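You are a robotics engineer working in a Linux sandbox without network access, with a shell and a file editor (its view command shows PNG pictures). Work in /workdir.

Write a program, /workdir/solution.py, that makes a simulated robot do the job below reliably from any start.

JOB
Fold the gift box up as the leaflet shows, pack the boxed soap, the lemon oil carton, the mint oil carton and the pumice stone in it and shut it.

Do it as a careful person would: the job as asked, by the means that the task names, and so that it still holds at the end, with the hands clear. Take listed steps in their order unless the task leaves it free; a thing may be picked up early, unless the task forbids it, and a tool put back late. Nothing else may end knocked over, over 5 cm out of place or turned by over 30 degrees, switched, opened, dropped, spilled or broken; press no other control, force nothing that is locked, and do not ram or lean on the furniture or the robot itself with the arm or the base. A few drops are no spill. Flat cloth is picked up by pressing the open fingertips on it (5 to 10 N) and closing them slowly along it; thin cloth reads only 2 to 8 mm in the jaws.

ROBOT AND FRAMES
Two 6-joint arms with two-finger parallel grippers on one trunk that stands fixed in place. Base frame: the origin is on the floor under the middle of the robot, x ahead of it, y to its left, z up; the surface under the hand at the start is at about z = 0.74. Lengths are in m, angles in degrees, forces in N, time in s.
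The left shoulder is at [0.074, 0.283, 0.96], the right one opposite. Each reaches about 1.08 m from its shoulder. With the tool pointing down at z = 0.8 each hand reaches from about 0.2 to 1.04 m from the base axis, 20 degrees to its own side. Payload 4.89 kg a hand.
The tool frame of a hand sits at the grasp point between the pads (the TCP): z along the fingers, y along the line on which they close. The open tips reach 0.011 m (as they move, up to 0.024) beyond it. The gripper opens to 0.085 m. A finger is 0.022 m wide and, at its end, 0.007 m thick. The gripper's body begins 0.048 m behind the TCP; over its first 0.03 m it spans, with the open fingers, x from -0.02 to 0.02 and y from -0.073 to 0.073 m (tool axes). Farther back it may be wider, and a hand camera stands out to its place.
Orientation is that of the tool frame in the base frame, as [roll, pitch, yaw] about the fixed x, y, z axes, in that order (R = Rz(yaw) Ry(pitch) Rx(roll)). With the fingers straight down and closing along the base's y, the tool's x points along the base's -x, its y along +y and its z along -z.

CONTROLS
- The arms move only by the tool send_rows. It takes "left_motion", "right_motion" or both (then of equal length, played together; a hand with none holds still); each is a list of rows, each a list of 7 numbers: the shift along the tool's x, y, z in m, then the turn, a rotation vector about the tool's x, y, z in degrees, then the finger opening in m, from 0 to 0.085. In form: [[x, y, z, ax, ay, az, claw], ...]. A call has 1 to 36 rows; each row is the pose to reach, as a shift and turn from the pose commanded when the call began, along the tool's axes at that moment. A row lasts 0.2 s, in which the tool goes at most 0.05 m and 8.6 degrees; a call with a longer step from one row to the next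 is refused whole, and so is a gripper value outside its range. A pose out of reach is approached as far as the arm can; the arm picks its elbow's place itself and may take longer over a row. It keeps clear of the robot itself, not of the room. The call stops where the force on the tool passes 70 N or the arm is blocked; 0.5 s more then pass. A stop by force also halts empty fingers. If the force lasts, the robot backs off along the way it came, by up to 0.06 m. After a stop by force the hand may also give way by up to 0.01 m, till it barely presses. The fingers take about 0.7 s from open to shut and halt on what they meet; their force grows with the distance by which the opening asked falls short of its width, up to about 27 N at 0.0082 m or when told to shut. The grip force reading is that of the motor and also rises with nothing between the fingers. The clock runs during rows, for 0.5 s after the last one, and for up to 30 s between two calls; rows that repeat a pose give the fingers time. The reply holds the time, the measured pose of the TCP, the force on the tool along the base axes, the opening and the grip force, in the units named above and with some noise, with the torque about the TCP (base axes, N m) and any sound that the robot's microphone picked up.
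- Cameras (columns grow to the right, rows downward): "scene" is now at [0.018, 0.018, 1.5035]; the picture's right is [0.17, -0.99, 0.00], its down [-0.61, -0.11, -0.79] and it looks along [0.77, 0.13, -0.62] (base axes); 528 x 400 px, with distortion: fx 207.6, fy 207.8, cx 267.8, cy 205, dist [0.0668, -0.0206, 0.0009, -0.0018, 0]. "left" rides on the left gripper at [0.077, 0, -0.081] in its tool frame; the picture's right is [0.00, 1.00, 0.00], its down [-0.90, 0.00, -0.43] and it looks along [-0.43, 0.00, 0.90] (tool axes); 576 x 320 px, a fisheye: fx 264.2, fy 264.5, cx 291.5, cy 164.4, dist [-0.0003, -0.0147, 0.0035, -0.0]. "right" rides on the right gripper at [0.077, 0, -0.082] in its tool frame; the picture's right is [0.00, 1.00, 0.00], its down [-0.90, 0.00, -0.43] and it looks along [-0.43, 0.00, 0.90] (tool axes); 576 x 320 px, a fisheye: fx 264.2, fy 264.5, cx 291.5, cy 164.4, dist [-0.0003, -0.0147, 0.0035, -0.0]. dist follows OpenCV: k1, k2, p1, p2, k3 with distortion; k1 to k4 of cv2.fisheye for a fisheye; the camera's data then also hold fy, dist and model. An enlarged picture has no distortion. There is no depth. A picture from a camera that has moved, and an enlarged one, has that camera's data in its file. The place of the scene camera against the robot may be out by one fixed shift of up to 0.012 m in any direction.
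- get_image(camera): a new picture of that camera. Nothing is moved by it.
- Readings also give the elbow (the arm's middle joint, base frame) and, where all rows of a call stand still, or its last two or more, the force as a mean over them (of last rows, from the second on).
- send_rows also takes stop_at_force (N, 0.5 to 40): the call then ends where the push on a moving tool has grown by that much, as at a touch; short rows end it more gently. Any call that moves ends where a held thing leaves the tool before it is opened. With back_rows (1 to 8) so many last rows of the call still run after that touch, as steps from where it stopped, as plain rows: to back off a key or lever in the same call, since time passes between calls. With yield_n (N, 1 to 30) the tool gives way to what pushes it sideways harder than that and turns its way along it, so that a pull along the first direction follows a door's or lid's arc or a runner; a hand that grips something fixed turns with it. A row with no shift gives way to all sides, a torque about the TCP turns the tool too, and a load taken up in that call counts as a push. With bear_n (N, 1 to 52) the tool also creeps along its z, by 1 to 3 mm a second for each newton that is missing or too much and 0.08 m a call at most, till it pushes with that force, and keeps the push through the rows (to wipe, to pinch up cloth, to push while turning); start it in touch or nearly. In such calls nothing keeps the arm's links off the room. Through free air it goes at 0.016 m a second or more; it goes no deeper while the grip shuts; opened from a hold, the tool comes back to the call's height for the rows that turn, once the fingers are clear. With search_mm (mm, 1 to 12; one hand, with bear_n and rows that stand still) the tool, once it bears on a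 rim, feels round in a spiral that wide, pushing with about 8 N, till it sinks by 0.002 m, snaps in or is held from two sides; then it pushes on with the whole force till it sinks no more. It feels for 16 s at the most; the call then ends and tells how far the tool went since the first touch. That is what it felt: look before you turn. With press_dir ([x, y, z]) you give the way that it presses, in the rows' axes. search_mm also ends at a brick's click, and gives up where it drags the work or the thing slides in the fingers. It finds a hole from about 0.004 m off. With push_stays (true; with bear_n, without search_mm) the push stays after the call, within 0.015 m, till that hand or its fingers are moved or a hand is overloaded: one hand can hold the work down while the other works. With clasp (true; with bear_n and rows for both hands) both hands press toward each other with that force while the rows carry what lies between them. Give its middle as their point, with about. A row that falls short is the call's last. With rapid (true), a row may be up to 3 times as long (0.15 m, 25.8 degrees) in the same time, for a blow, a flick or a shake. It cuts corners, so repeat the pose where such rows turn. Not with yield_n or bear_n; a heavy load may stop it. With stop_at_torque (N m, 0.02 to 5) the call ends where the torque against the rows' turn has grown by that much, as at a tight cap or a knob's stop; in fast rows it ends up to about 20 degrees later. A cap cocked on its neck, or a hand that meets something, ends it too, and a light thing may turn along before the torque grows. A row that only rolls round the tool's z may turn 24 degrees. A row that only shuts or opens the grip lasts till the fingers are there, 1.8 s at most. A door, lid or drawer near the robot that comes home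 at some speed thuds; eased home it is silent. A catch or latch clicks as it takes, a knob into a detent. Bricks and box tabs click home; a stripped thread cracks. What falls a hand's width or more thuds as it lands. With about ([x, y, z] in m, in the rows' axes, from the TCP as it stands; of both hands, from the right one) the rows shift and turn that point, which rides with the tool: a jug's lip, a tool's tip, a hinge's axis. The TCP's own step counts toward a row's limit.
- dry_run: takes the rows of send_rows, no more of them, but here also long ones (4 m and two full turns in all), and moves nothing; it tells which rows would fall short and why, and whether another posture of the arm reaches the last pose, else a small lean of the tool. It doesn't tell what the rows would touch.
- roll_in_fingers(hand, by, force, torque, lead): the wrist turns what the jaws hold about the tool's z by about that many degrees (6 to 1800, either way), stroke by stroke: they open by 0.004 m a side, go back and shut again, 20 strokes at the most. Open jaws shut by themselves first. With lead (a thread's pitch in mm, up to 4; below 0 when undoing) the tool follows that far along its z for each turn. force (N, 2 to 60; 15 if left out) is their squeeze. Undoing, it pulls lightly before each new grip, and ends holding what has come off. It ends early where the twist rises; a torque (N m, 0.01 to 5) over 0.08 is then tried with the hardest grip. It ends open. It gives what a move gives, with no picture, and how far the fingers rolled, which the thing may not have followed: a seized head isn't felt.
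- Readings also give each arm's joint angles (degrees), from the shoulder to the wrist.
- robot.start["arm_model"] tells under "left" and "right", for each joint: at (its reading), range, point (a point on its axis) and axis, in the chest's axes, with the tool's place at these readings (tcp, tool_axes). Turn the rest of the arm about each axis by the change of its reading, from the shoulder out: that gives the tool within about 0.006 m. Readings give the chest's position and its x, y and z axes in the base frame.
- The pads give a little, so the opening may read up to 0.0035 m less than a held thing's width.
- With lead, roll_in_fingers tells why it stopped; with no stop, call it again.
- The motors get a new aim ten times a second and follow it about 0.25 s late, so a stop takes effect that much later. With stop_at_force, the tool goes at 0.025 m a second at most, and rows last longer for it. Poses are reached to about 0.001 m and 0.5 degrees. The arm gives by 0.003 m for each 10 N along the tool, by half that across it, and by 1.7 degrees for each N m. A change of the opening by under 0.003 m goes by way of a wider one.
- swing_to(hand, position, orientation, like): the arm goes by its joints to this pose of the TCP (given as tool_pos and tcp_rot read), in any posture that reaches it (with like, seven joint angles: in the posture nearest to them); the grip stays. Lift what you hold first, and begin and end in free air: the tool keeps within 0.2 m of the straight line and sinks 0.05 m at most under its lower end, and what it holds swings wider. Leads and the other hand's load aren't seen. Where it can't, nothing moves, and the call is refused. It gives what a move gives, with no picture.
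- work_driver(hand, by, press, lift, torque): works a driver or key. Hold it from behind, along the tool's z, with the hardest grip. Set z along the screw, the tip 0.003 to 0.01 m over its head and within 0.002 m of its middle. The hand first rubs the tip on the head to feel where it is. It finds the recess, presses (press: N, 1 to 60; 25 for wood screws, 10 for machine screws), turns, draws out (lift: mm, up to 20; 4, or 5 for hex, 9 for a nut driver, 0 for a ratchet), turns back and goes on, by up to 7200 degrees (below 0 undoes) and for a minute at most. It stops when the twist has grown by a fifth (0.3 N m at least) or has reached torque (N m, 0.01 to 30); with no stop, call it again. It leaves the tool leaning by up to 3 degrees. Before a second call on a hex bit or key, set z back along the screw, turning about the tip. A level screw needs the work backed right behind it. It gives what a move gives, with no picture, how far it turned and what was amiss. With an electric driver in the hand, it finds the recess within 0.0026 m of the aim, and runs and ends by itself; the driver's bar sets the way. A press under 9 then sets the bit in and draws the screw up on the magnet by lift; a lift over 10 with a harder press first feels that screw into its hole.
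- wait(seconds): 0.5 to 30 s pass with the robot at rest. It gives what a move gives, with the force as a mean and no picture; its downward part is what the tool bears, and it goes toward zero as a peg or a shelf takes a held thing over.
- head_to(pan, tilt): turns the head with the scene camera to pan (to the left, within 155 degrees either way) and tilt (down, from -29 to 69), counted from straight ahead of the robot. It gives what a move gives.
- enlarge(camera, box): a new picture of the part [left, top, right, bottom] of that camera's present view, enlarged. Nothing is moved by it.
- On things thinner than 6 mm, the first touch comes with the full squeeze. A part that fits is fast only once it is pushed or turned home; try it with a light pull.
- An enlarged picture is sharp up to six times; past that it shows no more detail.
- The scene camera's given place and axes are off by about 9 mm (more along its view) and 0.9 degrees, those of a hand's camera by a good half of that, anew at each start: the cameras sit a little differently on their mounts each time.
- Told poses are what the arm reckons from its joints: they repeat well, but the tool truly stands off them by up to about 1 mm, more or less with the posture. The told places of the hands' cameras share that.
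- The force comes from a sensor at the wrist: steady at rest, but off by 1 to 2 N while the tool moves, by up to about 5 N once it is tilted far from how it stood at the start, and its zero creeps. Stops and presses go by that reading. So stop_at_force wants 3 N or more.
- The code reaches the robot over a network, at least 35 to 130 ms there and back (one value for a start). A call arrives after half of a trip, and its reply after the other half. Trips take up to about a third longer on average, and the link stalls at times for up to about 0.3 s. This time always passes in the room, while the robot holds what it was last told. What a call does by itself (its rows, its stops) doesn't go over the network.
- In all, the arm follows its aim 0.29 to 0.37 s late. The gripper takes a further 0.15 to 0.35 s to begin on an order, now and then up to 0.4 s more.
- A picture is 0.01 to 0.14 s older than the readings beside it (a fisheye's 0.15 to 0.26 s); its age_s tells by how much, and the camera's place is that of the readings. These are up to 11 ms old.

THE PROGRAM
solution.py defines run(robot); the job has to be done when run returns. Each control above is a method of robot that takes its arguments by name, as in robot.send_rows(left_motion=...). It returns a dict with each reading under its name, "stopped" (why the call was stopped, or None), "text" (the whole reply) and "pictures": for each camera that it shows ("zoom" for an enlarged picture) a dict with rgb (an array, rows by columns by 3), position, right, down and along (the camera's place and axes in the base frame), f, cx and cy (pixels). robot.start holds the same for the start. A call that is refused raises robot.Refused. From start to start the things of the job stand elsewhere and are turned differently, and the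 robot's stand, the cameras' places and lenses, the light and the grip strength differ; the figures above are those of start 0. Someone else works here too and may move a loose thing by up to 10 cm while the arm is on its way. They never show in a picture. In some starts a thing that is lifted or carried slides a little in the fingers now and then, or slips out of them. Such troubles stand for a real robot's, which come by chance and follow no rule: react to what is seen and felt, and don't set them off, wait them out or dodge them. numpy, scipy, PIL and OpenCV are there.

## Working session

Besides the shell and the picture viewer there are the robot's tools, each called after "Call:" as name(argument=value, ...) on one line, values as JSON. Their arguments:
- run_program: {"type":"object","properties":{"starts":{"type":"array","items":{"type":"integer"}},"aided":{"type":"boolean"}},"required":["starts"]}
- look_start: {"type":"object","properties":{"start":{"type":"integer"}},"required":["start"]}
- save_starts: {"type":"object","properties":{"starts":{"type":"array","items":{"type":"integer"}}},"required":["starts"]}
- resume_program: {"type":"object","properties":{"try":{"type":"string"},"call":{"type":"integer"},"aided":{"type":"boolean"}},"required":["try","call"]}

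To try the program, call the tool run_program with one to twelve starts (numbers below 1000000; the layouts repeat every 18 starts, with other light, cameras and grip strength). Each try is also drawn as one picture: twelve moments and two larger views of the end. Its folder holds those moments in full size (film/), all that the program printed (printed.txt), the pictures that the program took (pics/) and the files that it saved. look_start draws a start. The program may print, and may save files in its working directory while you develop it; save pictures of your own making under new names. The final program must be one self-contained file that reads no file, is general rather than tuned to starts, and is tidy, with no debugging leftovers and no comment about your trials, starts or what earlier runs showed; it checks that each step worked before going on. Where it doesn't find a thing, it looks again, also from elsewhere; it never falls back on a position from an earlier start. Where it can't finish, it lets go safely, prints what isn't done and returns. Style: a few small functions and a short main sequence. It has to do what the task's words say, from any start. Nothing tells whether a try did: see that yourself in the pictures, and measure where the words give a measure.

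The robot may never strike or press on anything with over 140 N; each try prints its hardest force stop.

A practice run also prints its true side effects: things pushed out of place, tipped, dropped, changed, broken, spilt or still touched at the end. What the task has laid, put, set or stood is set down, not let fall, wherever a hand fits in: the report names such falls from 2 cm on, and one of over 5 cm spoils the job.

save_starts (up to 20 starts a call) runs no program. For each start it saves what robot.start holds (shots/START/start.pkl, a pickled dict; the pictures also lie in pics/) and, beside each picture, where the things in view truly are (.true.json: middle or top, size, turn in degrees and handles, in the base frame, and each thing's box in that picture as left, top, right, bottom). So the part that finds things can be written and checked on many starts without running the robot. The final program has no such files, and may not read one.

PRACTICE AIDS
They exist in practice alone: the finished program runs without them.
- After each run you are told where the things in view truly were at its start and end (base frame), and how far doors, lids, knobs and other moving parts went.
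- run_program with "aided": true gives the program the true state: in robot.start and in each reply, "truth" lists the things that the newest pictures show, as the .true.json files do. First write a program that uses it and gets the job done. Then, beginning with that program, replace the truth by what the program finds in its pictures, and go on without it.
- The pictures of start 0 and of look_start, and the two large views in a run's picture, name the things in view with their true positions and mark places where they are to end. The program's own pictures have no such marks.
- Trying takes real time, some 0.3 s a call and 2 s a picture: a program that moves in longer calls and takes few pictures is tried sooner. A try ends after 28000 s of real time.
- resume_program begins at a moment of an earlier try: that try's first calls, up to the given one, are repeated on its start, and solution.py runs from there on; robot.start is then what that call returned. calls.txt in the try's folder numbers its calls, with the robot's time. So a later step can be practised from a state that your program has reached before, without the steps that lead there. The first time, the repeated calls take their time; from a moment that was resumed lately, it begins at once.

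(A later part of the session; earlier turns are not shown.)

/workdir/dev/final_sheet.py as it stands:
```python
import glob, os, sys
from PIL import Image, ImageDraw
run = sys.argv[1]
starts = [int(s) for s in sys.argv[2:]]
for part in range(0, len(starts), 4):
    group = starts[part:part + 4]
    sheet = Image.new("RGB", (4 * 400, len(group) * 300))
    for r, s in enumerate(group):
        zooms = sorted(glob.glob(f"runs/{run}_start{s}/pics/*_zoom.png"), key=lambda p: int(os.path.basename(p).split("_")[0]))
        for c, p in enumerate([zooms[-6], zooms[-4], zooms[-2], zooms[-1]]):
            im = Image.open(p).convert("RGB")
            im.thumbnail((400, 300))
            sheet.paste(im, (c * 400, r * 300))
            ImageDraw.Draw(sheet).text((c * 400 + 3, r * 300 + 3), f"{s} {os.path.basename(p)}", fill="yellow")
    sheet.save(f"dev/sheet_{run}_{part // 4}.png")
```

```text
truly, at the start (base frame, m): gift box middle [0.793, 0.217, 0.741], turned -83.0 degrees; boxed soap middle [0.792, -0.229, 0.762], turned 113.0 degrees; gift box inside top [0.795, 0.217, 0.743], turned -83.0 degrees; lemon oil carton middle [0.901, -0.192, 0.764], turned -167.0 degrees; mint oil carton middle [0.87, -0.102, 0.764], turned -156.0 degrees; pumice stone middle [0.756, -0.125, 0.76], turned -171.0 degrees; gift box left front ear middle [0.685, 0.318, 0.741], turned to -0.0 degrees (shut 90.0, open 0.0); gift box inner wall middle [0.652, 0.2, 0.741], turned to 0.0 degrees (shut 90.0, open 0.0); gift box wall top middle [0.676, 0.203, 0.741], turned to -0.0 degrees (shut 90.0, open 0.0); gift box front wall middle [0.701, 0.206, 0.741], turned to -0.0 degrees (shut 90.0, open 0.0); gift box left side middle [0.78, 0.329, 0.741], turned to 0.0 degrees (shut 90.0, open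 0.0); goods board middle [0.832, -0.163, 0.744], turned 109.0 degrees; gift box right front ear middle [0.712, 0.093, 0.741], turned to -0.0 degrees (shut 90.0, open 0.0); gift box right side middle [0.807, 0.105, 0.741], turned to 0.0 degrees (shut 90.0, open 0.0); gift box left back ear middle [0.872, 0.34, 0.741], turned to 0.0 degrees (shut 90.0, open 0.0); gift box back wall middle [0.886, 0.228, 0.741], turned to -0.0 degrees (shut 90.0, open 0.0)
truly, at the end (base frame, m): gift box middle [0.72, 0.214, 0.741], turned 13.0 degrees; goods board middle [0.832, -0.163, 0.744], turned 109.0 degrees; gift box wall top middle [0.736, 0.148, 0.785], turned to 88.9 degrees (shut 90.0, open 0.0); gift box left front ear middle [0.673, 0.133, 0.763], turned to 89.5 degrees (shut 90.0, open 0.0); gift box front wall middle [0.736, 0.144, 0.763], turned to 89.3 degrees (shut 90.0, open 0.0); gift box inner wall middle [0.735, 0.151, 0.764], turned to 90.1 degrees (shut 90.0, open 0.0); gift box lid flap middle [0.734, 0.156, 0.767], turned to 86.3 degrees (shut 90.0, open 0.0); gift box back wall middle [0.703, 0.285, 0.763], turned to 87.0 degrees (shut 90.0, open 0.0); gift box left lid wing middle [0.633, 0.198, 0.768], turned to 87.4 degrees (shut 90.0, open 0.0); gift box left side middle [0.631, 0.193, 0.763], turned to 89.6 degrees (shut 90.0, open 0.0); gift box lid middle [0.718, 0.221, 0.784], turned to 93.1 degrees (shut 90.0, open 0.0); gift box right lid wing middle [0.804, 0.239, 0.768], turned to 87.3 degrees (shut 90.0, open 0.0); gift box right side middle [0.809, 0.236, 0.763], turned to 89.1 degrees (shut 90.0, open 0.0)
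truly, parts that move: gift box left front ear turns from 90 (shut) to 0 (open) degrees: -0 at the start, -30.4 to 151.8 on the way, 89.5 at the end; gift box inner wall turns from 90 (shut) to 0 (open) degrees: 0 at the start, 0 to 110.4 on the way, 90.1 at the end; gift box wall top turns from 90 (shut) to 0 (open) degrees: -0 at the start, -0 to 98.2 on the way, 88.9 at the end; gift box front wall turns from 90 (shut) to 0 (open) degrees: -0 at the start, -0 to 90.9 on the way, 89.3 at the end; gift box left side turns from 90 (shut) to 0 (open) degrees: 0 at the start, 0 to 147.2 on the way, 89.6 at the end; gift box right front ear turns from 90 (shut) to 0 (open) degrees: -0 at the start, -28.8 to 145.5 on the way, 89.5 at the end; gift box right side turns from 90 (shut) to 0 (open) degrees: 0 at the start, 0 to 146.8 on the way, 89.1 at the end; gift box left back ear turns from 90 (shut) to 0 (open) degrees: 0 at the start, -30.3 to 147.3 on the way, 89.3 at the end
The box is folded, packed and shut.

start 117: the program ran to its end; ended at 1036 s after 396 calls; force stops 0; side effects: none; picture: runs/072_start117/film.png
truly, at the start (base frame, m): gift box middle [0.787, -0.351, 0.741], turned -157.0 degrees; boxed soap middle [0.537, -0.641, 0.762], turned 151.0 degrees; gift box inside top [0.788, -0.353, 0.743], turned -157.0 degrees; lemon oil carton middle [0.599, -0.544, 0.764], turned -129.0 degrees; mint oil carton middle [0.519, -0.493, 0.764], turned -118.0 degrees; pumice stone middle [0.444, -0.582, 0.76], turned -133.0 degrees; goods board middle [0.527, -0.564, 0.744], turned 147.0 degrees; gift box inner wall middle [0.731, -0.22, 0.741], turned to 0.0 degrees (shut 90.0, open 0.0); gift box wall top middle [0.74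, -0.243, 0.741], turned to -0.0 degrees (shut 90.0, open 0.0); gift box right front ear middle [0.646, -0.308, 0.741], turned to -0.0 degrees (shut 90.0, open 0.0)
truly, at the end (base frame, m): gift box middle [0.813, -0.17, 0.741], turned 179.0 degrees; goods board middle [0.527, -0.564, 0.744], turned 147.0 degrees; gift box wall top middle [0.814, -0.102, 0.785], turned to 84.0 degrees (shut 90.0, open 0.0); gift box right front ear middle [0.75, -0.101, 0.763], turned to 89.5 degrees (shut 90.0, open 0.0); gift box front wall middle [0.815, -0.098, 0.763], turned to 89.3 degrees (shut 90.0, open 0.0); gift box lid flap middle [0.814, -0.11, 0.771], turned to 87.7 degrees (shut 90.0, open 0.0); gift box inner wall middle [0.814, -0.105, 0.764], turned to 95.0 degrees (shut 90.0, open 0.0); gift box back wall middle [0.812, -0.243, 0.763], turned to 86.9 degrees (shut 90.0, open 0.0); gift box right lid wing middle [0.725, -0.173, 0.77], turned to 87.4 degrees (shut 90.0, open 0.0); gift box right side middle [0.722, -0.168, 0.763], turned to 89.6 degrees (shut 90.0, open 0.0); gift box lid middle [0.813, -0.177, 0.786], turned to 91.4 degrees (shut 90.0, open 0.0); gift box left lid wing middle [0.901, -0.176, 0.77], turned to 87.2 degrees (shut 90.0, open 0.0); gift box left side middle [0.905, -0.172, 0.763], turned to 88.8 degrees (shut 90.0, open 0.0)
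truly, parts that move: gift box inner wall turns from 90 (shut) to 0 (open) degrees: 0 at the start, -0.5 to 108.4 on the way, 95 at the end; gift box wall top turns from 90 (shut) to 0 (open) degrees: -0 at the start, -0.5 to 98.3 on the way, 84 at the end; gift box right front ear turns from 90 (shut) to 0 (open) degrees: -0 at the start, -41.5 to 146.3 on the way, 89.5 at the end; gift box left side turns from 90 (shut) to 0 (open) degrees: 0 at the start, 0 to 142.8 on the way, 88.8 at the end; gift box left back ear turns from 90 (shut) to 0 (open) degrees: 0 at the start, -18.8 to 146.5 on the way, 89.2 at the end; gift box left front ear turns from 90 (shut) to 0 (open) degrees: -0 at the start, -18.9 to 149 on the way, 89.5 at the end; gift box back wall turns from 90 (shut) to 0 (open) degrees: -0 at the start, -0 to 90.6 on the way, 86.9 at the end; gift box front wall turns from 90 (shut) to 0 (open) degrees: -0 at the start, -0 to 91.3 on the way, 89.3 at the end
The box is folded, packed and shut.

start 118: the program ran to its end; ended at 969 s after 369 calls; force stops 0; side effects: none; picture: runs/072_start118/film.png
truly, at the start (base frame, m): gift box middle [0.819, 0.238, 0.741], turned -1.0 degrees; boxed soap middle [0.744, -0.045, 0.762], turned 1.0 degrees; gift box inside top [0.819, 0.239, 0.743], turned -1.0 degrees; lemon oil carton middle [0.738, -0.16, 0.764], turned 81.0 degrees; mint oil carton middle [0.833, -0.164, 0.764], turned 92.0 degrees; pumice stone middle [0.853, -0.05, 0.76], turned 77.0 degrees; gift box left side middle [0.706, 0.24, 0.741], turned to 0.0 degrees (shut 90.0, open 0.0); gift box left front ear middle [0.704, 0.144, 0.741], turned to -0.0 degrees (shut 90.0, open 0.0); gift box left back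 ear middle [0.708, 0.332, 0.741], turned to 0.0 degrees (shut 90.0, open 0.0); goods board middle [0.791, -0.107, 0.744], turned -3.0 degrees; gift box left lid wing middle [0.719, 0.424, 0.741], turned to 0.0 degrees (shut 90.0, open 0.0); gift box front wall middle [0.817, 0.144, 0.741], turned to -0.0 degrees (shut 90.0, open 0.0); gift box wall top middle [0.817, 0.12, 0.741], turned to -0.0 degrees (shut 90.0, open 0.0); gift box inner wall middle [0.816, 0.095, 0.741], turned to 0.0 degrees (shut 90.0, open 0.0)
truly, at the end (base frame, m): gift box middle [0.754, 0.135, 0.741], turned 29.0 degrees; goods board middle [0.791, -0.107, 0.744], turned -3.0 degrees; gift box wall top middle [0.787, 0.075, 0.785], turned to 83.8 degrees (shut 90.0, open 0.0); gift box back wall middle [0.719, 0.198, 0.763], turned to 87.0 degrees (shut 90.0, open 0.0); gift box left back ear middle [0.662, 0.162, 0.763], turned to 89.3 degrees (shut 90.0, open 0.0); gift box left side middle [0.673, 0.091, 0.763], turned to 89.5 degrees (shut 90.0, open 0.0); gift box front wall middle [0.788, 0.072, 0.763], turned to 89.3 degrees (shut 90.0, open 0.0); gift box left lid wing middle [0.675, 0.096, 0.769], turned to 87.4 degrees (shut 90.0, open 0.0); gift box lid flap middle [0.783, 0.082, 0.768], turned to 86.7 degrees (shut 90.0, open 0.0); gift box inner wall middle [0.785, 0.078, 0.764], turned to 95.2 degrees (shut 90.0, open 0.0); gift box lid middle [0.75, 0.141, 0.785], turned to 92.6 degrees (shut 90.0, open 0.0); gift box right lid wing middle [0.829, 0.181, 0.769], turned to 87.3 degrees (shut 90.0, open 0.0); gift box right side middle [0.834, 0.179, 0.763], turned to 89.0 degrees (shut 90.0, open 0.0)
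truly, parts that move: gift box left side turns from 90 (shut) to 0 (open) degrees: 0 at the start, 0 to 146.5 on the way, 89.5 at the end; gift box left front ear turns from 90 (shut) to 0 (open) degrees: -0 at the start, -28.3 to 149.2 on the way, 89.5 at the end; gift box left back ear turns from 90 (shut) to 0 (open) degrees: 0 at the start, -28.2 to 143.6 on the way, 89.3 at the end; gift box left lid wing turns from 90 (shut) to 0 (open) degrees: 0 at the start, 0 to 147.1 on the way, 87.4 at the end; gift box front wall turns from 90 (shut) to 0 (open) degrees: -0 at the start, -0 to 91 on the way, 89.3 at the end; gift box wall top turns from 90 (shut) to 0 (open) degrees: -0 at the start, -0.3 to 97.7 on the way, 83.8 at the end; gift box inner wall turns from 90 (shut) to 0 (open) degrees: 0 at the start, -0.1 to 109.3 on the way, 95.2 at the end; gift box right side turns from 90 (shut) to 0 (open) degrees: 0 at the start, 0 to 146.4 on the way, 89 at the end
The box is folded, packed and shut.

start 121: the program ran to its end; ended at 1155 s after 421 calls; force stops 0; side effects: none; picture: runs/072_start121/film.png
truly, at the start (base frame, m): gift box middle [0.739, 0.205, 0.741], turned -79.0 degrees; boxed soap middle [0.951, -0.003, 0.762], turned -88.0 degrees; gift box inside top [0.74, 0.205, 0.743], turned -79.0 degrees; lemon oil carton middle [0.837, 0.001, 0.764], turned -8.0 degrees; mint oil carton middle [0.833, -0.094, 0.764], turned 3.0 degrees; pumice stone middle [0.948, -0.113, 0.76], turned -12.0 degrees; gift box inner wall middle [0.599, 0.178, 0.741], turned to -0.0 degrees (shut 90.0, open 0.0); gift box wall top middle [0.623, 0.183, 0.741], turned to -0.0 degrees (shut 90.0, open 0.0); gift box left front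 ear middle [0.624, 0.298, 0.741], turned to -0.0 degrees (shut 90.0, open 0.0); gift box front wall middle [0.647, 0.187, 0.741], turned to -0.0 degrees (shut 90.0, open 0.0); gift box left side middle [0.717, 0.316, 0.741], turned to 0.0 degrees (shut 90.0, open 0.0); gift box right front ear middle [0.666, 0.076, 0.741], turned to -0.0 degrees (shut 90.0, open 0.0); gift box right side middle [0.76, 0.094, 0.741], turned to 0.0 degrees (shut 90.0, open 0.0); gift box left back ear middle [0.808, 0.333, 0.741], turned to 0.0 degrees (shut 90.0, open 0.0); gift box back wall middle [0.83, 0.222, 0.741], turned to -0.0 degrees (shut 90.0, open 0.0); gift box right back ear middle [0.851, 0.111, 0.741], turned to 0.0 degrees (shut 90.0, open 0.0)
truly, at the end (base frame, m): gift box middle [0.704, 0.136, 0.741], turned 30.0 degrees; gift box wall top middle [0.738, 0.077, 0.785], turned to 86.0 degrees (shut 90.0, open 0.0); gift box back wall middle [0.668, 0.199, 0.763], turned to 87.0 degrees (shut 90.0, open 0.0); gift box left side middle [0.625, 0.091, 0.763], turned to 89.9 degrees (shut 90.0, open 0.0); gift box left back ear middle [0.612, 0.162, 0.763], turned to 89.3 degrees (shut 90.0, open 0.0); gift box left lid wing middle [0.626, 0.097, 0.768], turned to 87.5 degrees (shut 90.0, open 0.0); gift box front wall middle [0.74, 0.074, 0.763], turned to 89.3 degrees (shut 90.0, open 0.0); gift box lid flap middle [0.734, 0.084, 0.767], turned to 86.3 degrees (shut 90.0, open 0.0); gift box inner wall middle [0.736, 0.08, 0.764], turned to 93.1 degrees (shut 90.0, open 0.0); goods board middle [0.89, -0.051, 0.744], turned -92.0 degrees; gift box lid middle [0.701, 0.142, 0.784], turned to 93.1 degrees (shut 90.0, open 0.0); gift box right lid wing middle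 [0.778, 0.183, 0.768], turned to 87.4 degrees (shut 90.0, open 0.0); gift box right side middle [0.784, 0.182, 0.763], turned to 89.3 degrees (shut 90.0, open 0.0)
truly, parts that move: gift box inner wall turns from 90 (shut) to 0 (open) degrees: -0 at the start, -0 to 108.9 on the way, 93.1 at the end; gift box wall top turns from 90 (shut) to 0 (open) degrees: -0 at the start, -0 to 98.3 on the way, 86 at the end; gift box left front ear turns from 90 (shut) to 0 (open) degrees: -0 at the start, -41.6 to 150.2 on the way, 89.5 at the end; gift box front wall turns from 90 (shut) to 0 (open) degrees: -0 at the start, -0 to 91.3 on the way, 89.3 at the end; gift box left side turns from 90 (shut) to 0 (open) degrees: 0 at the start, 0 to 149.9 on the way, 89.9 at the end; gift box right front ear turns from 90 (shut) to 0 (open) degrees: -0 at the start, -29.3 to 144.6 on the way, 89.5 at the end; gift box right side turns from 90 (shut) to 0 (open) degrees: 0 at the start, 0 to 146.9 on the way, 89.3 at the end; gift box left back ear turns from 90 (shut) to 0 (open) degrees: 0 at the start, -41.5 to 148.7 on the way, 89.3 at the end
fold the left wing: a pose was out of reach
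fold the left wing: a pose was out of reach
fold the right wing: a pose was out of reach
The box is folded, packed and shut.

start 122: the program ran to its end; ended at 949 s after 358 calls; force stops 0; side effects: none; picture: runs/072_start122/film.png
truly, at the start (base frame, m): gift box middle [0.857, 0.196, 0.741], turned 64.0 degrees; boxed soap middle [0.809, -0.174, 0.762], turned 44.0 degrees; gift box inside top [0.855, 0.197, 0.743], turned 64.0 degrees; lemon oil carton middle [0.883, -0.263, 0.764], turned 124.0 degrees; mint oil carton middle [0.956, -0.202, 0.764], turned 135.0 degrees; pumice stone middle [0.894, -0.104, 0.76], turned 120.0 degrees; gift box left lid wing middle [0.646, 0.184, 0.741], turned to 0.0 degrees (shut 90.0, open 0.0); gift box left back ear middle [0.724, 0.135, 0.741], turned to 0.0 degrees (shut 90.0, open 0.0); gift box lid middle [0.694, 0.276, 0.741], turned to 0.0 degrees (shut 90.0, open 0.0); gift box lid flap middle [0.619, 0.312, 0.741], turned to 0.0 degrees (shut 90.0, open 0.0); gift box back wall middle [0.773, 0.237, 0.741], turned to -0.0 degrees (shut 90.0, open 0.0); gift box left side middle [0.807, 0.094, 0.741], turned to 0.0 degrees (shut 90.0, open 0.0); gift box right lid wing middle [0.737, 0.369, 0.741], turned to 0.0 degrees (shut 90.0, open 0.0); gift box right back ear middle [0.823, 0.338, 0.741], turned to 0.0 degrees (shut 90.0, open 0.0); gift box left front ear middle [0.893, 0.053, 0.741], turned to -0.0 degrees (shut 90.0, open 0.0); gift box right side middle [0.906, 0.298, 0.741], turned to 0.0 degrees (shut 90.0, open 0.0)
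truly, at the end (base frame, m): gift box middle [0.703, 0.184, 0.741], turned 29.0 degrees; gift box wall top middle [0.737, 0.124, 0.785], turned to 84.7 degrees (shut 90.0, open 0.0); gift box back wall middle [0.667, 0.247, 0.763], turned to 87.0 degrees (shut 90.0, open 0.0); gift box left back ear middle [0.611, 0.21, 0.763], turned to 89.3 degrees (shut 90.0, open 0.0); goods board middle [0.886, -0.189, 0.744], turned 40.0 degrees; gift box front wall middle [0.738, 0.121, 0.763], turned to 89.3 degrees (shut 90.0, open 0.0); gift box lid flap middle [0.733, 0.131, 0.769], turned to 86.9 degrees (shut 90.0, open 0.0); gift box inner wall middle [0.735, 0.127, 0.764], turned to 94.3 degrees (shut 90.0, open 0.0); gift box left lid wing middle [0.624, 0.144, 0.769], turned to 87.5 degrees (shut 90.0, open 0.0); gift box left side middle [0.623, 0.139, 0.763], turned to 90.0 degrees (shut 90.0, open 0.0); gift box lid middle [0.7, 0.19, 0.785], turned to 92.4 degrees (shut 90.0, open 0.0); gift box right lid wing middle [0.777, 0.23, 0.769], turned to 87.5 degrees (shut 90.0, open 0.0); gift box right side middle [0.783, 0.228, 0.763], turned to 89.9 degrees (shut 90.0, open 0.0)
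truly, parts that move: gift box left lid wing turns from 90 (shut) to 0 (open) degrees: 0 at the start, 0 to 145.7 on the way, 87.5 at the end; gift box left back ear turns from 90 (shut) to 0 (open) degrees: 0 at the start, -32.8 to 148.1 on the way, 89.3 at the end; gift box lid turns from 90 (shut) to 0 (open) degrees: 0 at the start, -4.4 to 92.4 on the way, 92.4 at the end; gift box lid flap turns from 90 (shut) to 0 (open) degrees: 0 at the start, -16.2 to 98.9 on the way, 86.9 at the end; gift box back wall turns from 90 (shut) to 0 (open) degrees: -0 at the start, -0.5 to 90.6 on the way, 87 at the end; gift box left side turns from 90 (shut) to 0 (open) degrees: 0 at the start, 0 to 147.6 on the way, 90 at the end; gift box right lid wing turns from 90 (shut) to 0 (open) degrees: 0 at the start, 0 to 147.6 on the way, 87.5 at the end; gift box right back ear turns from 90 (shut) to 0 (open) degrees: 0 at the start, -39.7 to 146.6 on the way, 89.3 at the end
The box is folded, packed and shut.

start 124: the program ran to its end; ended at 1215 s after 462 calls; force stops 0; side effects: none; picture: runs/072_start124/film.png
truly, at the start (base frame, m): gift box middle [0.853, 0.216, 0.741], turned 103.0 degrees; boxed soap middle [0.853, -0.051, 0.762], turned -38.0 degrees; gift box inside top [0.852, 0.215, 0.743], turned 103.0 degrees; lemon oil carton middle [0.776, -0.137, 0.764], turned 42.0 degrees; mint oil carton middle [0.846, -0.2, 0.764], turned 53.0 degrees; pumice stone middle [0.934, -0.125, 0.76], turned 38.0 degrees; gift box right lid wing middle [0.65, 0.274, 0.741], turned to 0.0 degrees (shut 90.0, open 0.0); goods board middle [0.85, -0.129, 0.744], turned -42.0 degrees; gift box lid flap middle [0.596, 0.155, 0.741], turned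 to 0.0 degrees (shut 90.0, open 0.0); gift box lid middle [0.677, 0.174, 0.741], turned to 0.0 degrees (shut 90.0, open 0.0); gift box right back ear middle [0.737, 0.304, 0.741], turned to 0.0 degrees (shut 90.0, open 0.0); gift box back wall middle [0.763, 0.194, 0.741], turned to -0.0 degrees (shut 90.0, open 0.0); gift box left lid wing middle [0.698, 0.073, 0.741], turned to 0.0 degrees (shut 90.0, open 0.0); gift box right side middle [0.827, 0.326, 0.741], turned to 0.0 degrees (shut 90.0, open 0.0); gift box left back ear middle [0.789, 0.085, 0.741], turned to 0.0 degrees (shut 90.0, open 0.0)
truly, at the end (base frame, m): gift box middle [0.745, 0.117, 0.741], turned 30.0 degrees; goods board middle [0.85, -0.129, 0.744], turned -42.0 degrees; gift box back wall middle [0.709, 0.18, 0.763], turned to 87.0 degrees (shut 90.0, open 0.0); gift box wall top middle [0.779, 0.057, 0.785], turned to 87.0 degrees (shut 90.0, open 0.0); gift box left back ear middle [0.653, 0.143, 0.763], turned to 89.3 degrees (shut 90.0, open 0.0); gift box left side middle [0.665, 0.072, 0.763], turned to 90.0 degrees (shut 90.0, open 0.0); gift box left lid wing middle [0.666, 0.077, 0.769], turned to 87.5 degrees (shut 90.0, open 0.0); gift box front wall middle [0.78, 0.054, 0.763], turned to 89.3 degrees (shut 90.0, open 0.0); gift box lid flap middle [0.775, 0.064, 0.768], turned to 86.4 degrees (shut 90.0, open 0.0); gift box inner wall middle [0.777, 0.061, 0.764], turned to 92.2 degrees (shut 90.0, open 0.0); gift box lid middle [0.741, 0.123, 0.785], turned to 92.8 degrees (shut 90.0, open 0.0); gift box right lid wing middle [0.819, 0.164, 0.769], turned to 87.4 degrees (shut 90.0, open 0.0); gift box right side middle [0.825, 0.162, 0.763], turned to 89.6 degrees (shut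 90.0, open 0.0)
truly, parts that move: gift box right lid wing turns from 90 (shut) to 0 (open) degrees: 0 at the start, -0.4 to 145.2 on the way, 87.4 at the end; gift box lid flap turns from 90 (shut) to 0 (open) degrees: 0 at the start, 0 to 103.7 on the way, 86.4 at the end; gift box lid turns from 90 (shut) to 0 (open) degrees: 0 at the start, -2.2 to 92.8 on the way, 92.8 at the end; gift box right back ear turns from 90 (shut) to 0 (open) degrees: 0 at the start, -37.8 to 145.3 on the way, 89.3 at the end; gift box back wall turns from 90 (shut) to 0 (open) degrees: -0 at the start, -0 to 90.6 on the way, 87 at the end; gift box left lid wing turns from 90 (shut) to 0 (open) degrees: 0 at the start, -0.4 to 146.3 on the way, 87.5 at the end; gift box right side turns from 90 (shut) to 0 (open) degrees: 0 at the start, 0 to 149 on the way, 89.6 at the end; gift box left back ear turns from 90 (shut) to 0 (open) degrees: 0 at the start, -60.6 to 147 on the way, 89.3 at the end
pack the lemon oil carton: the lemon oil carton was not gripped squarely
The box is folded, packed and shut.
```

```bash
cd /workdir && cmp solution.py dev/final_072.py && echo same && python3 dev/final_sheet.py 072 105 108 109 111 112 115 116 117 118 121 122 124; ls dev/sheet_072*
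```

```text
same
dev/sheet_072_0.png
dev/sheet_072_1.png
dev/sheet_072_2.png
```

View /workdir/dev/sheet_072_0.png

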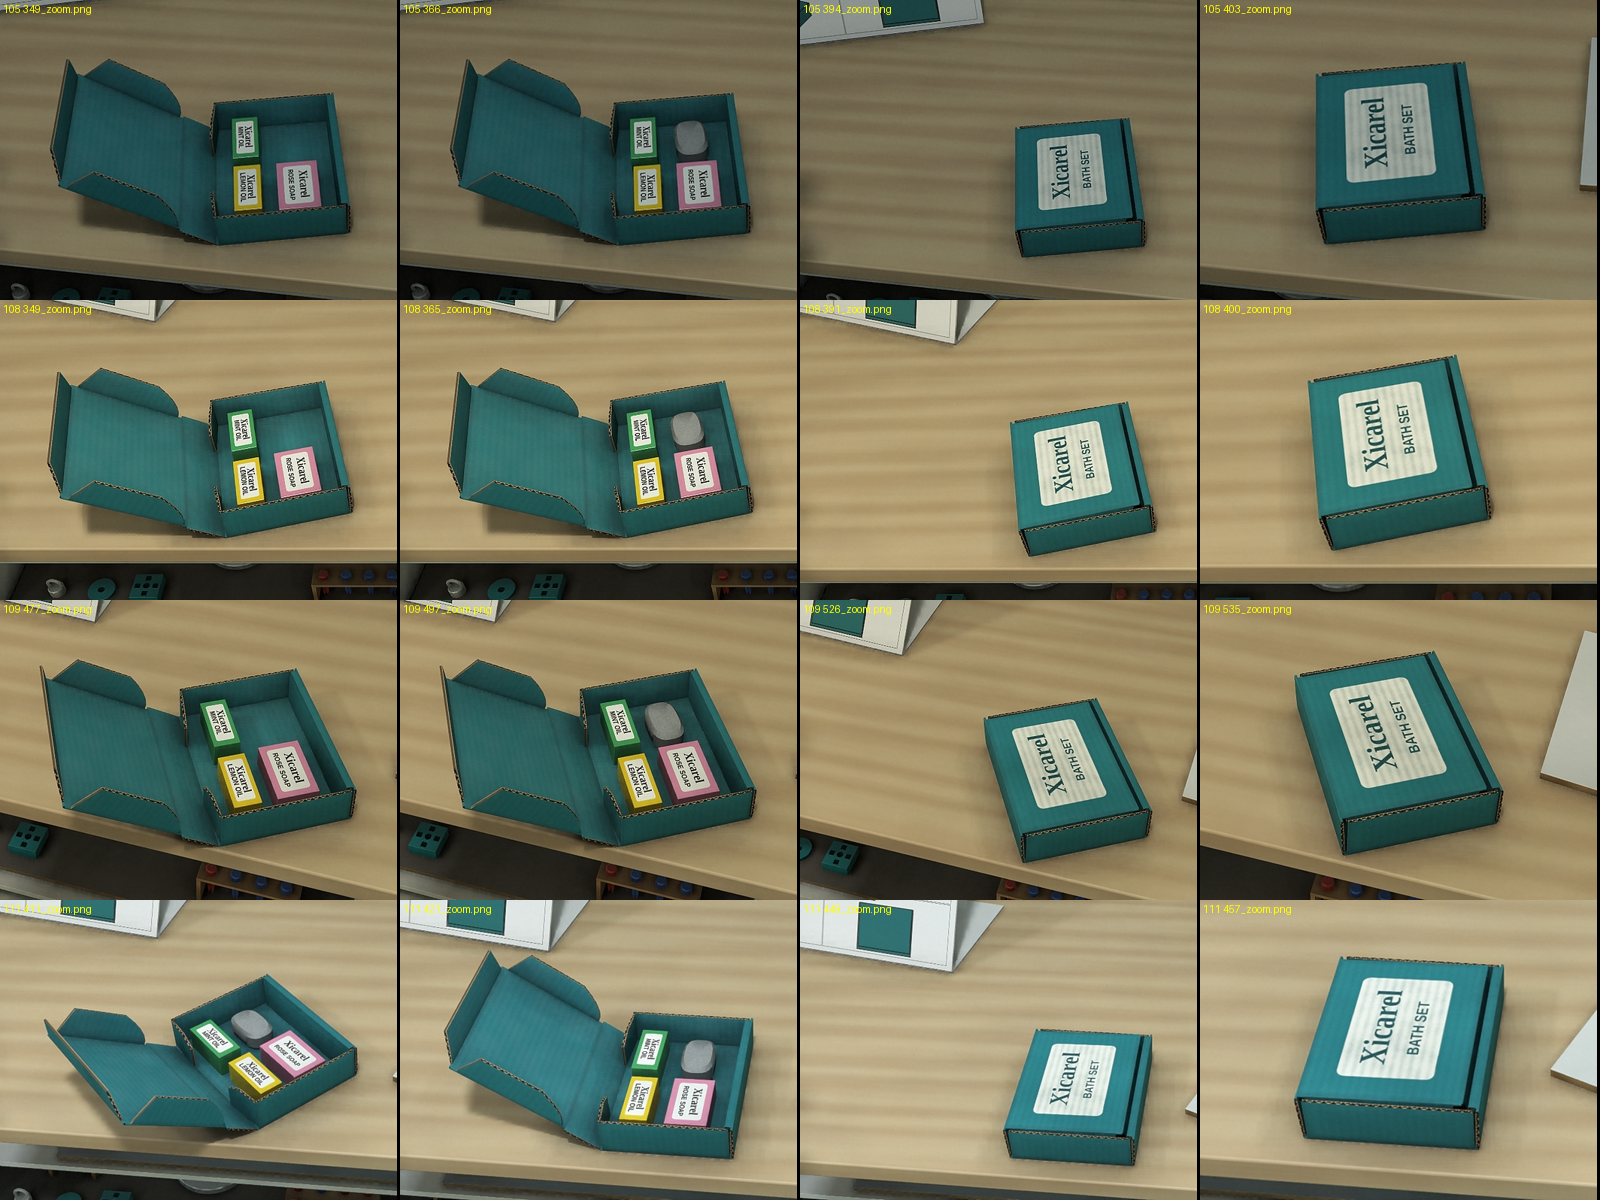

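View /workdir/dev/sheet_072_1.png

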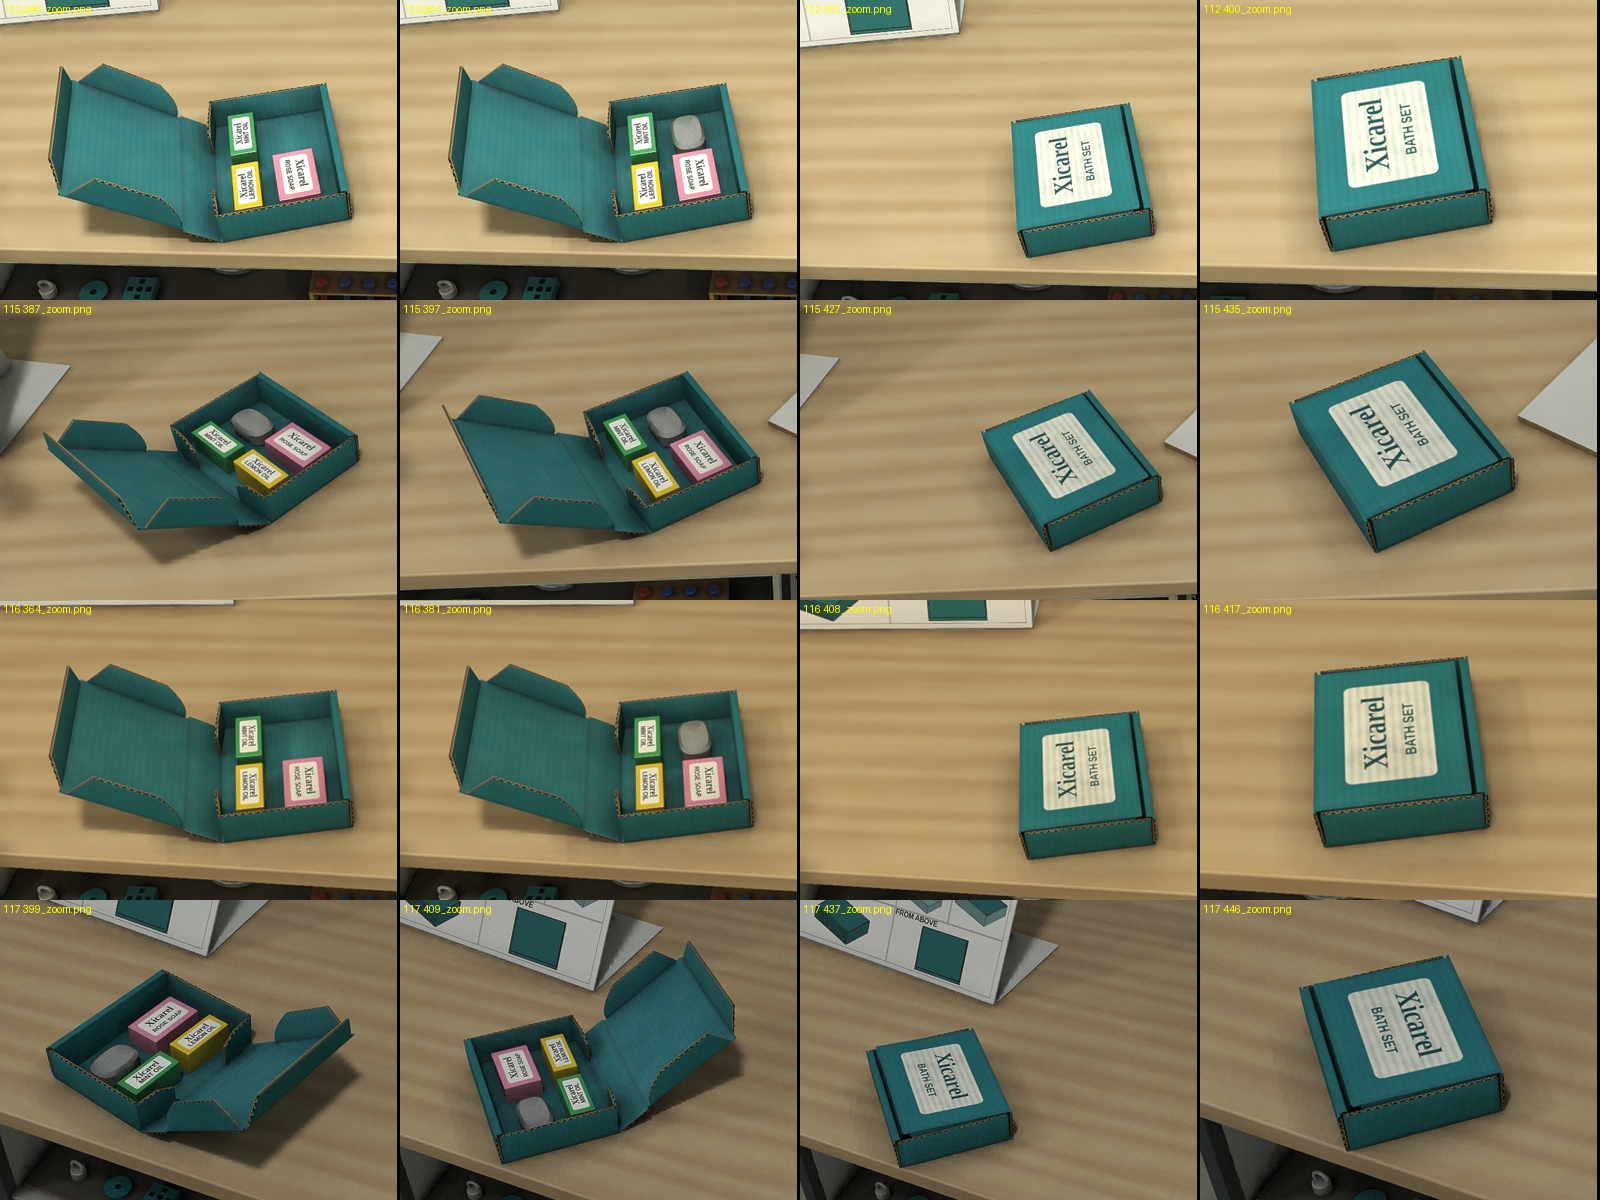

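View /workdir/dev/sheet_072_2.png

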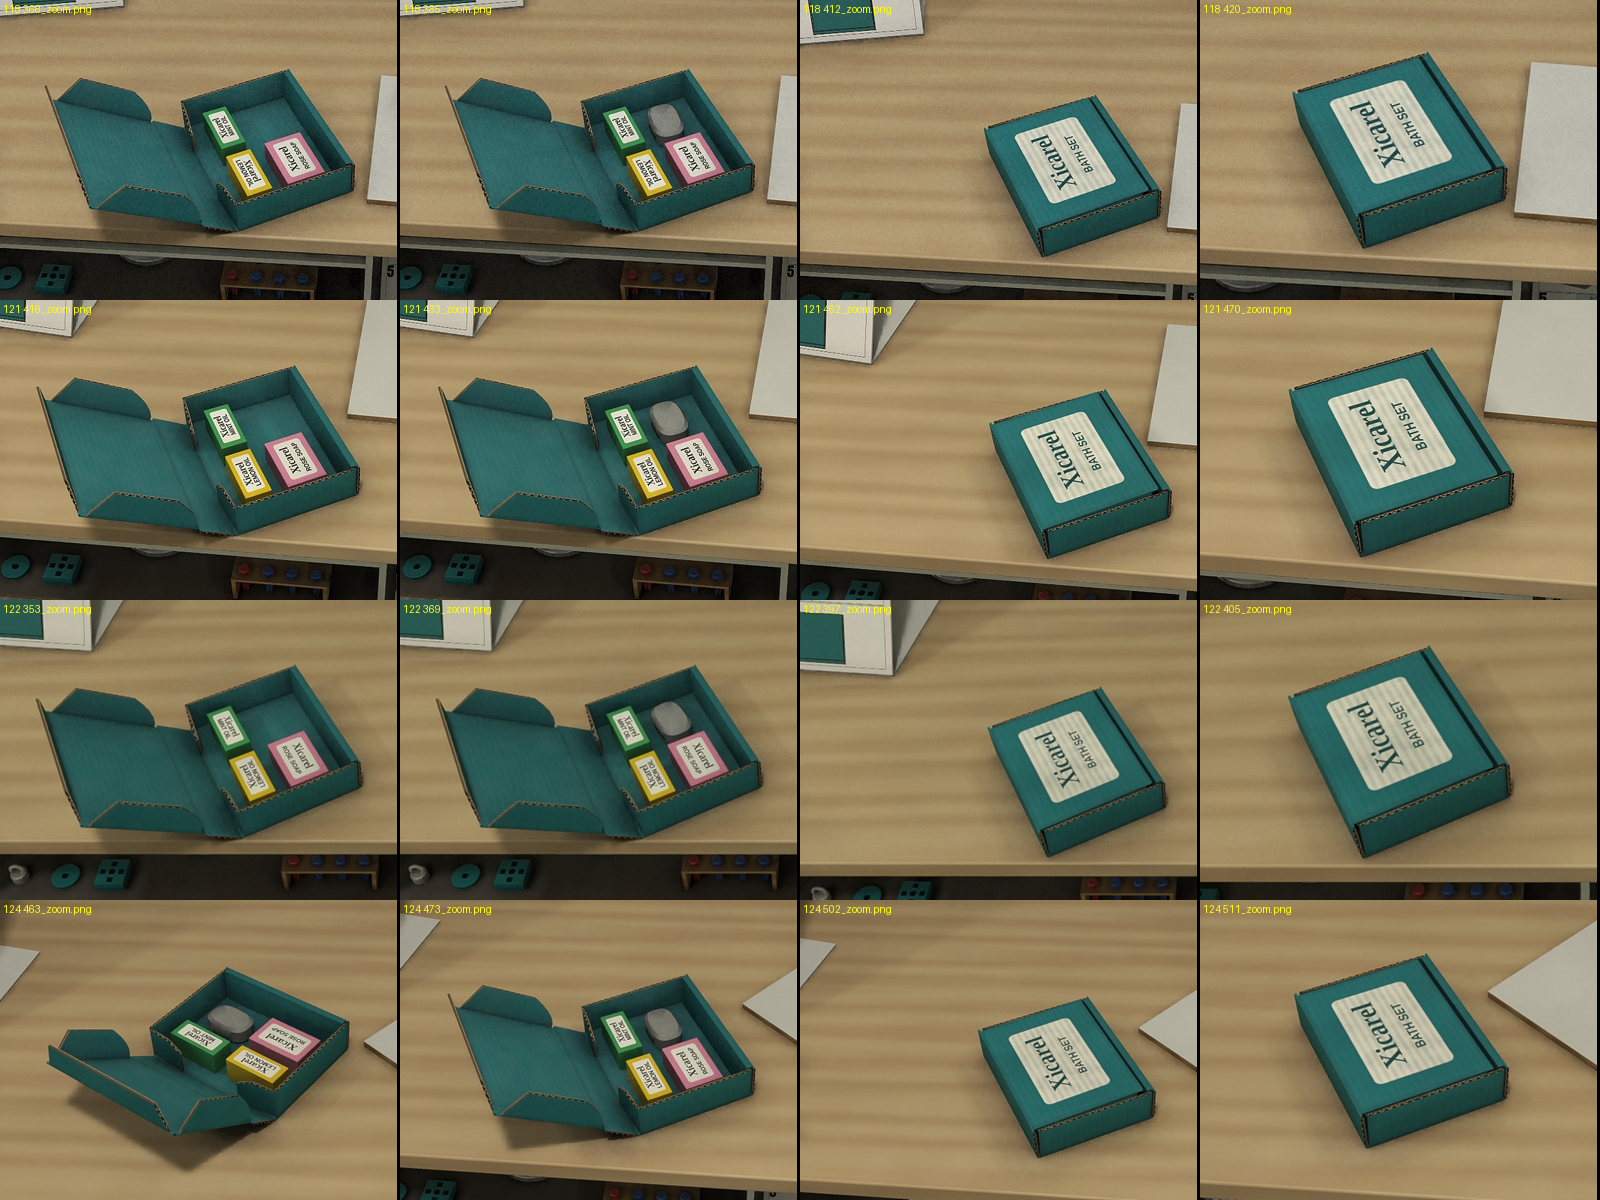

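```bash
cd /workdir && python3 -c "import ast;ast.parse(open('solution.py').read());print('parses')" && wc -l solution.py && grep -nE "^(import|from) " solution.py; echo ---; grep -nE "\bopen\(|imread|imwrite|pickle|\.save\(|np\.load|truth|debug|TODO|start [0-9]+|trial" solution.py; echo "--- end"
```

```text
parses
1829 solution.py
7:import itertools
8:import re
9:from collections import namedtuple
10:from contextlib import suppress
11:from functools import cached_property, partial
13:import cv2
14:import numpy as np
15:from scipy import ndimage
16:from scipy.signal import correlate
17:from scipy.spatial import cKDTree
18:from scipy.spatial.transform import Rotation
---
--- end
```

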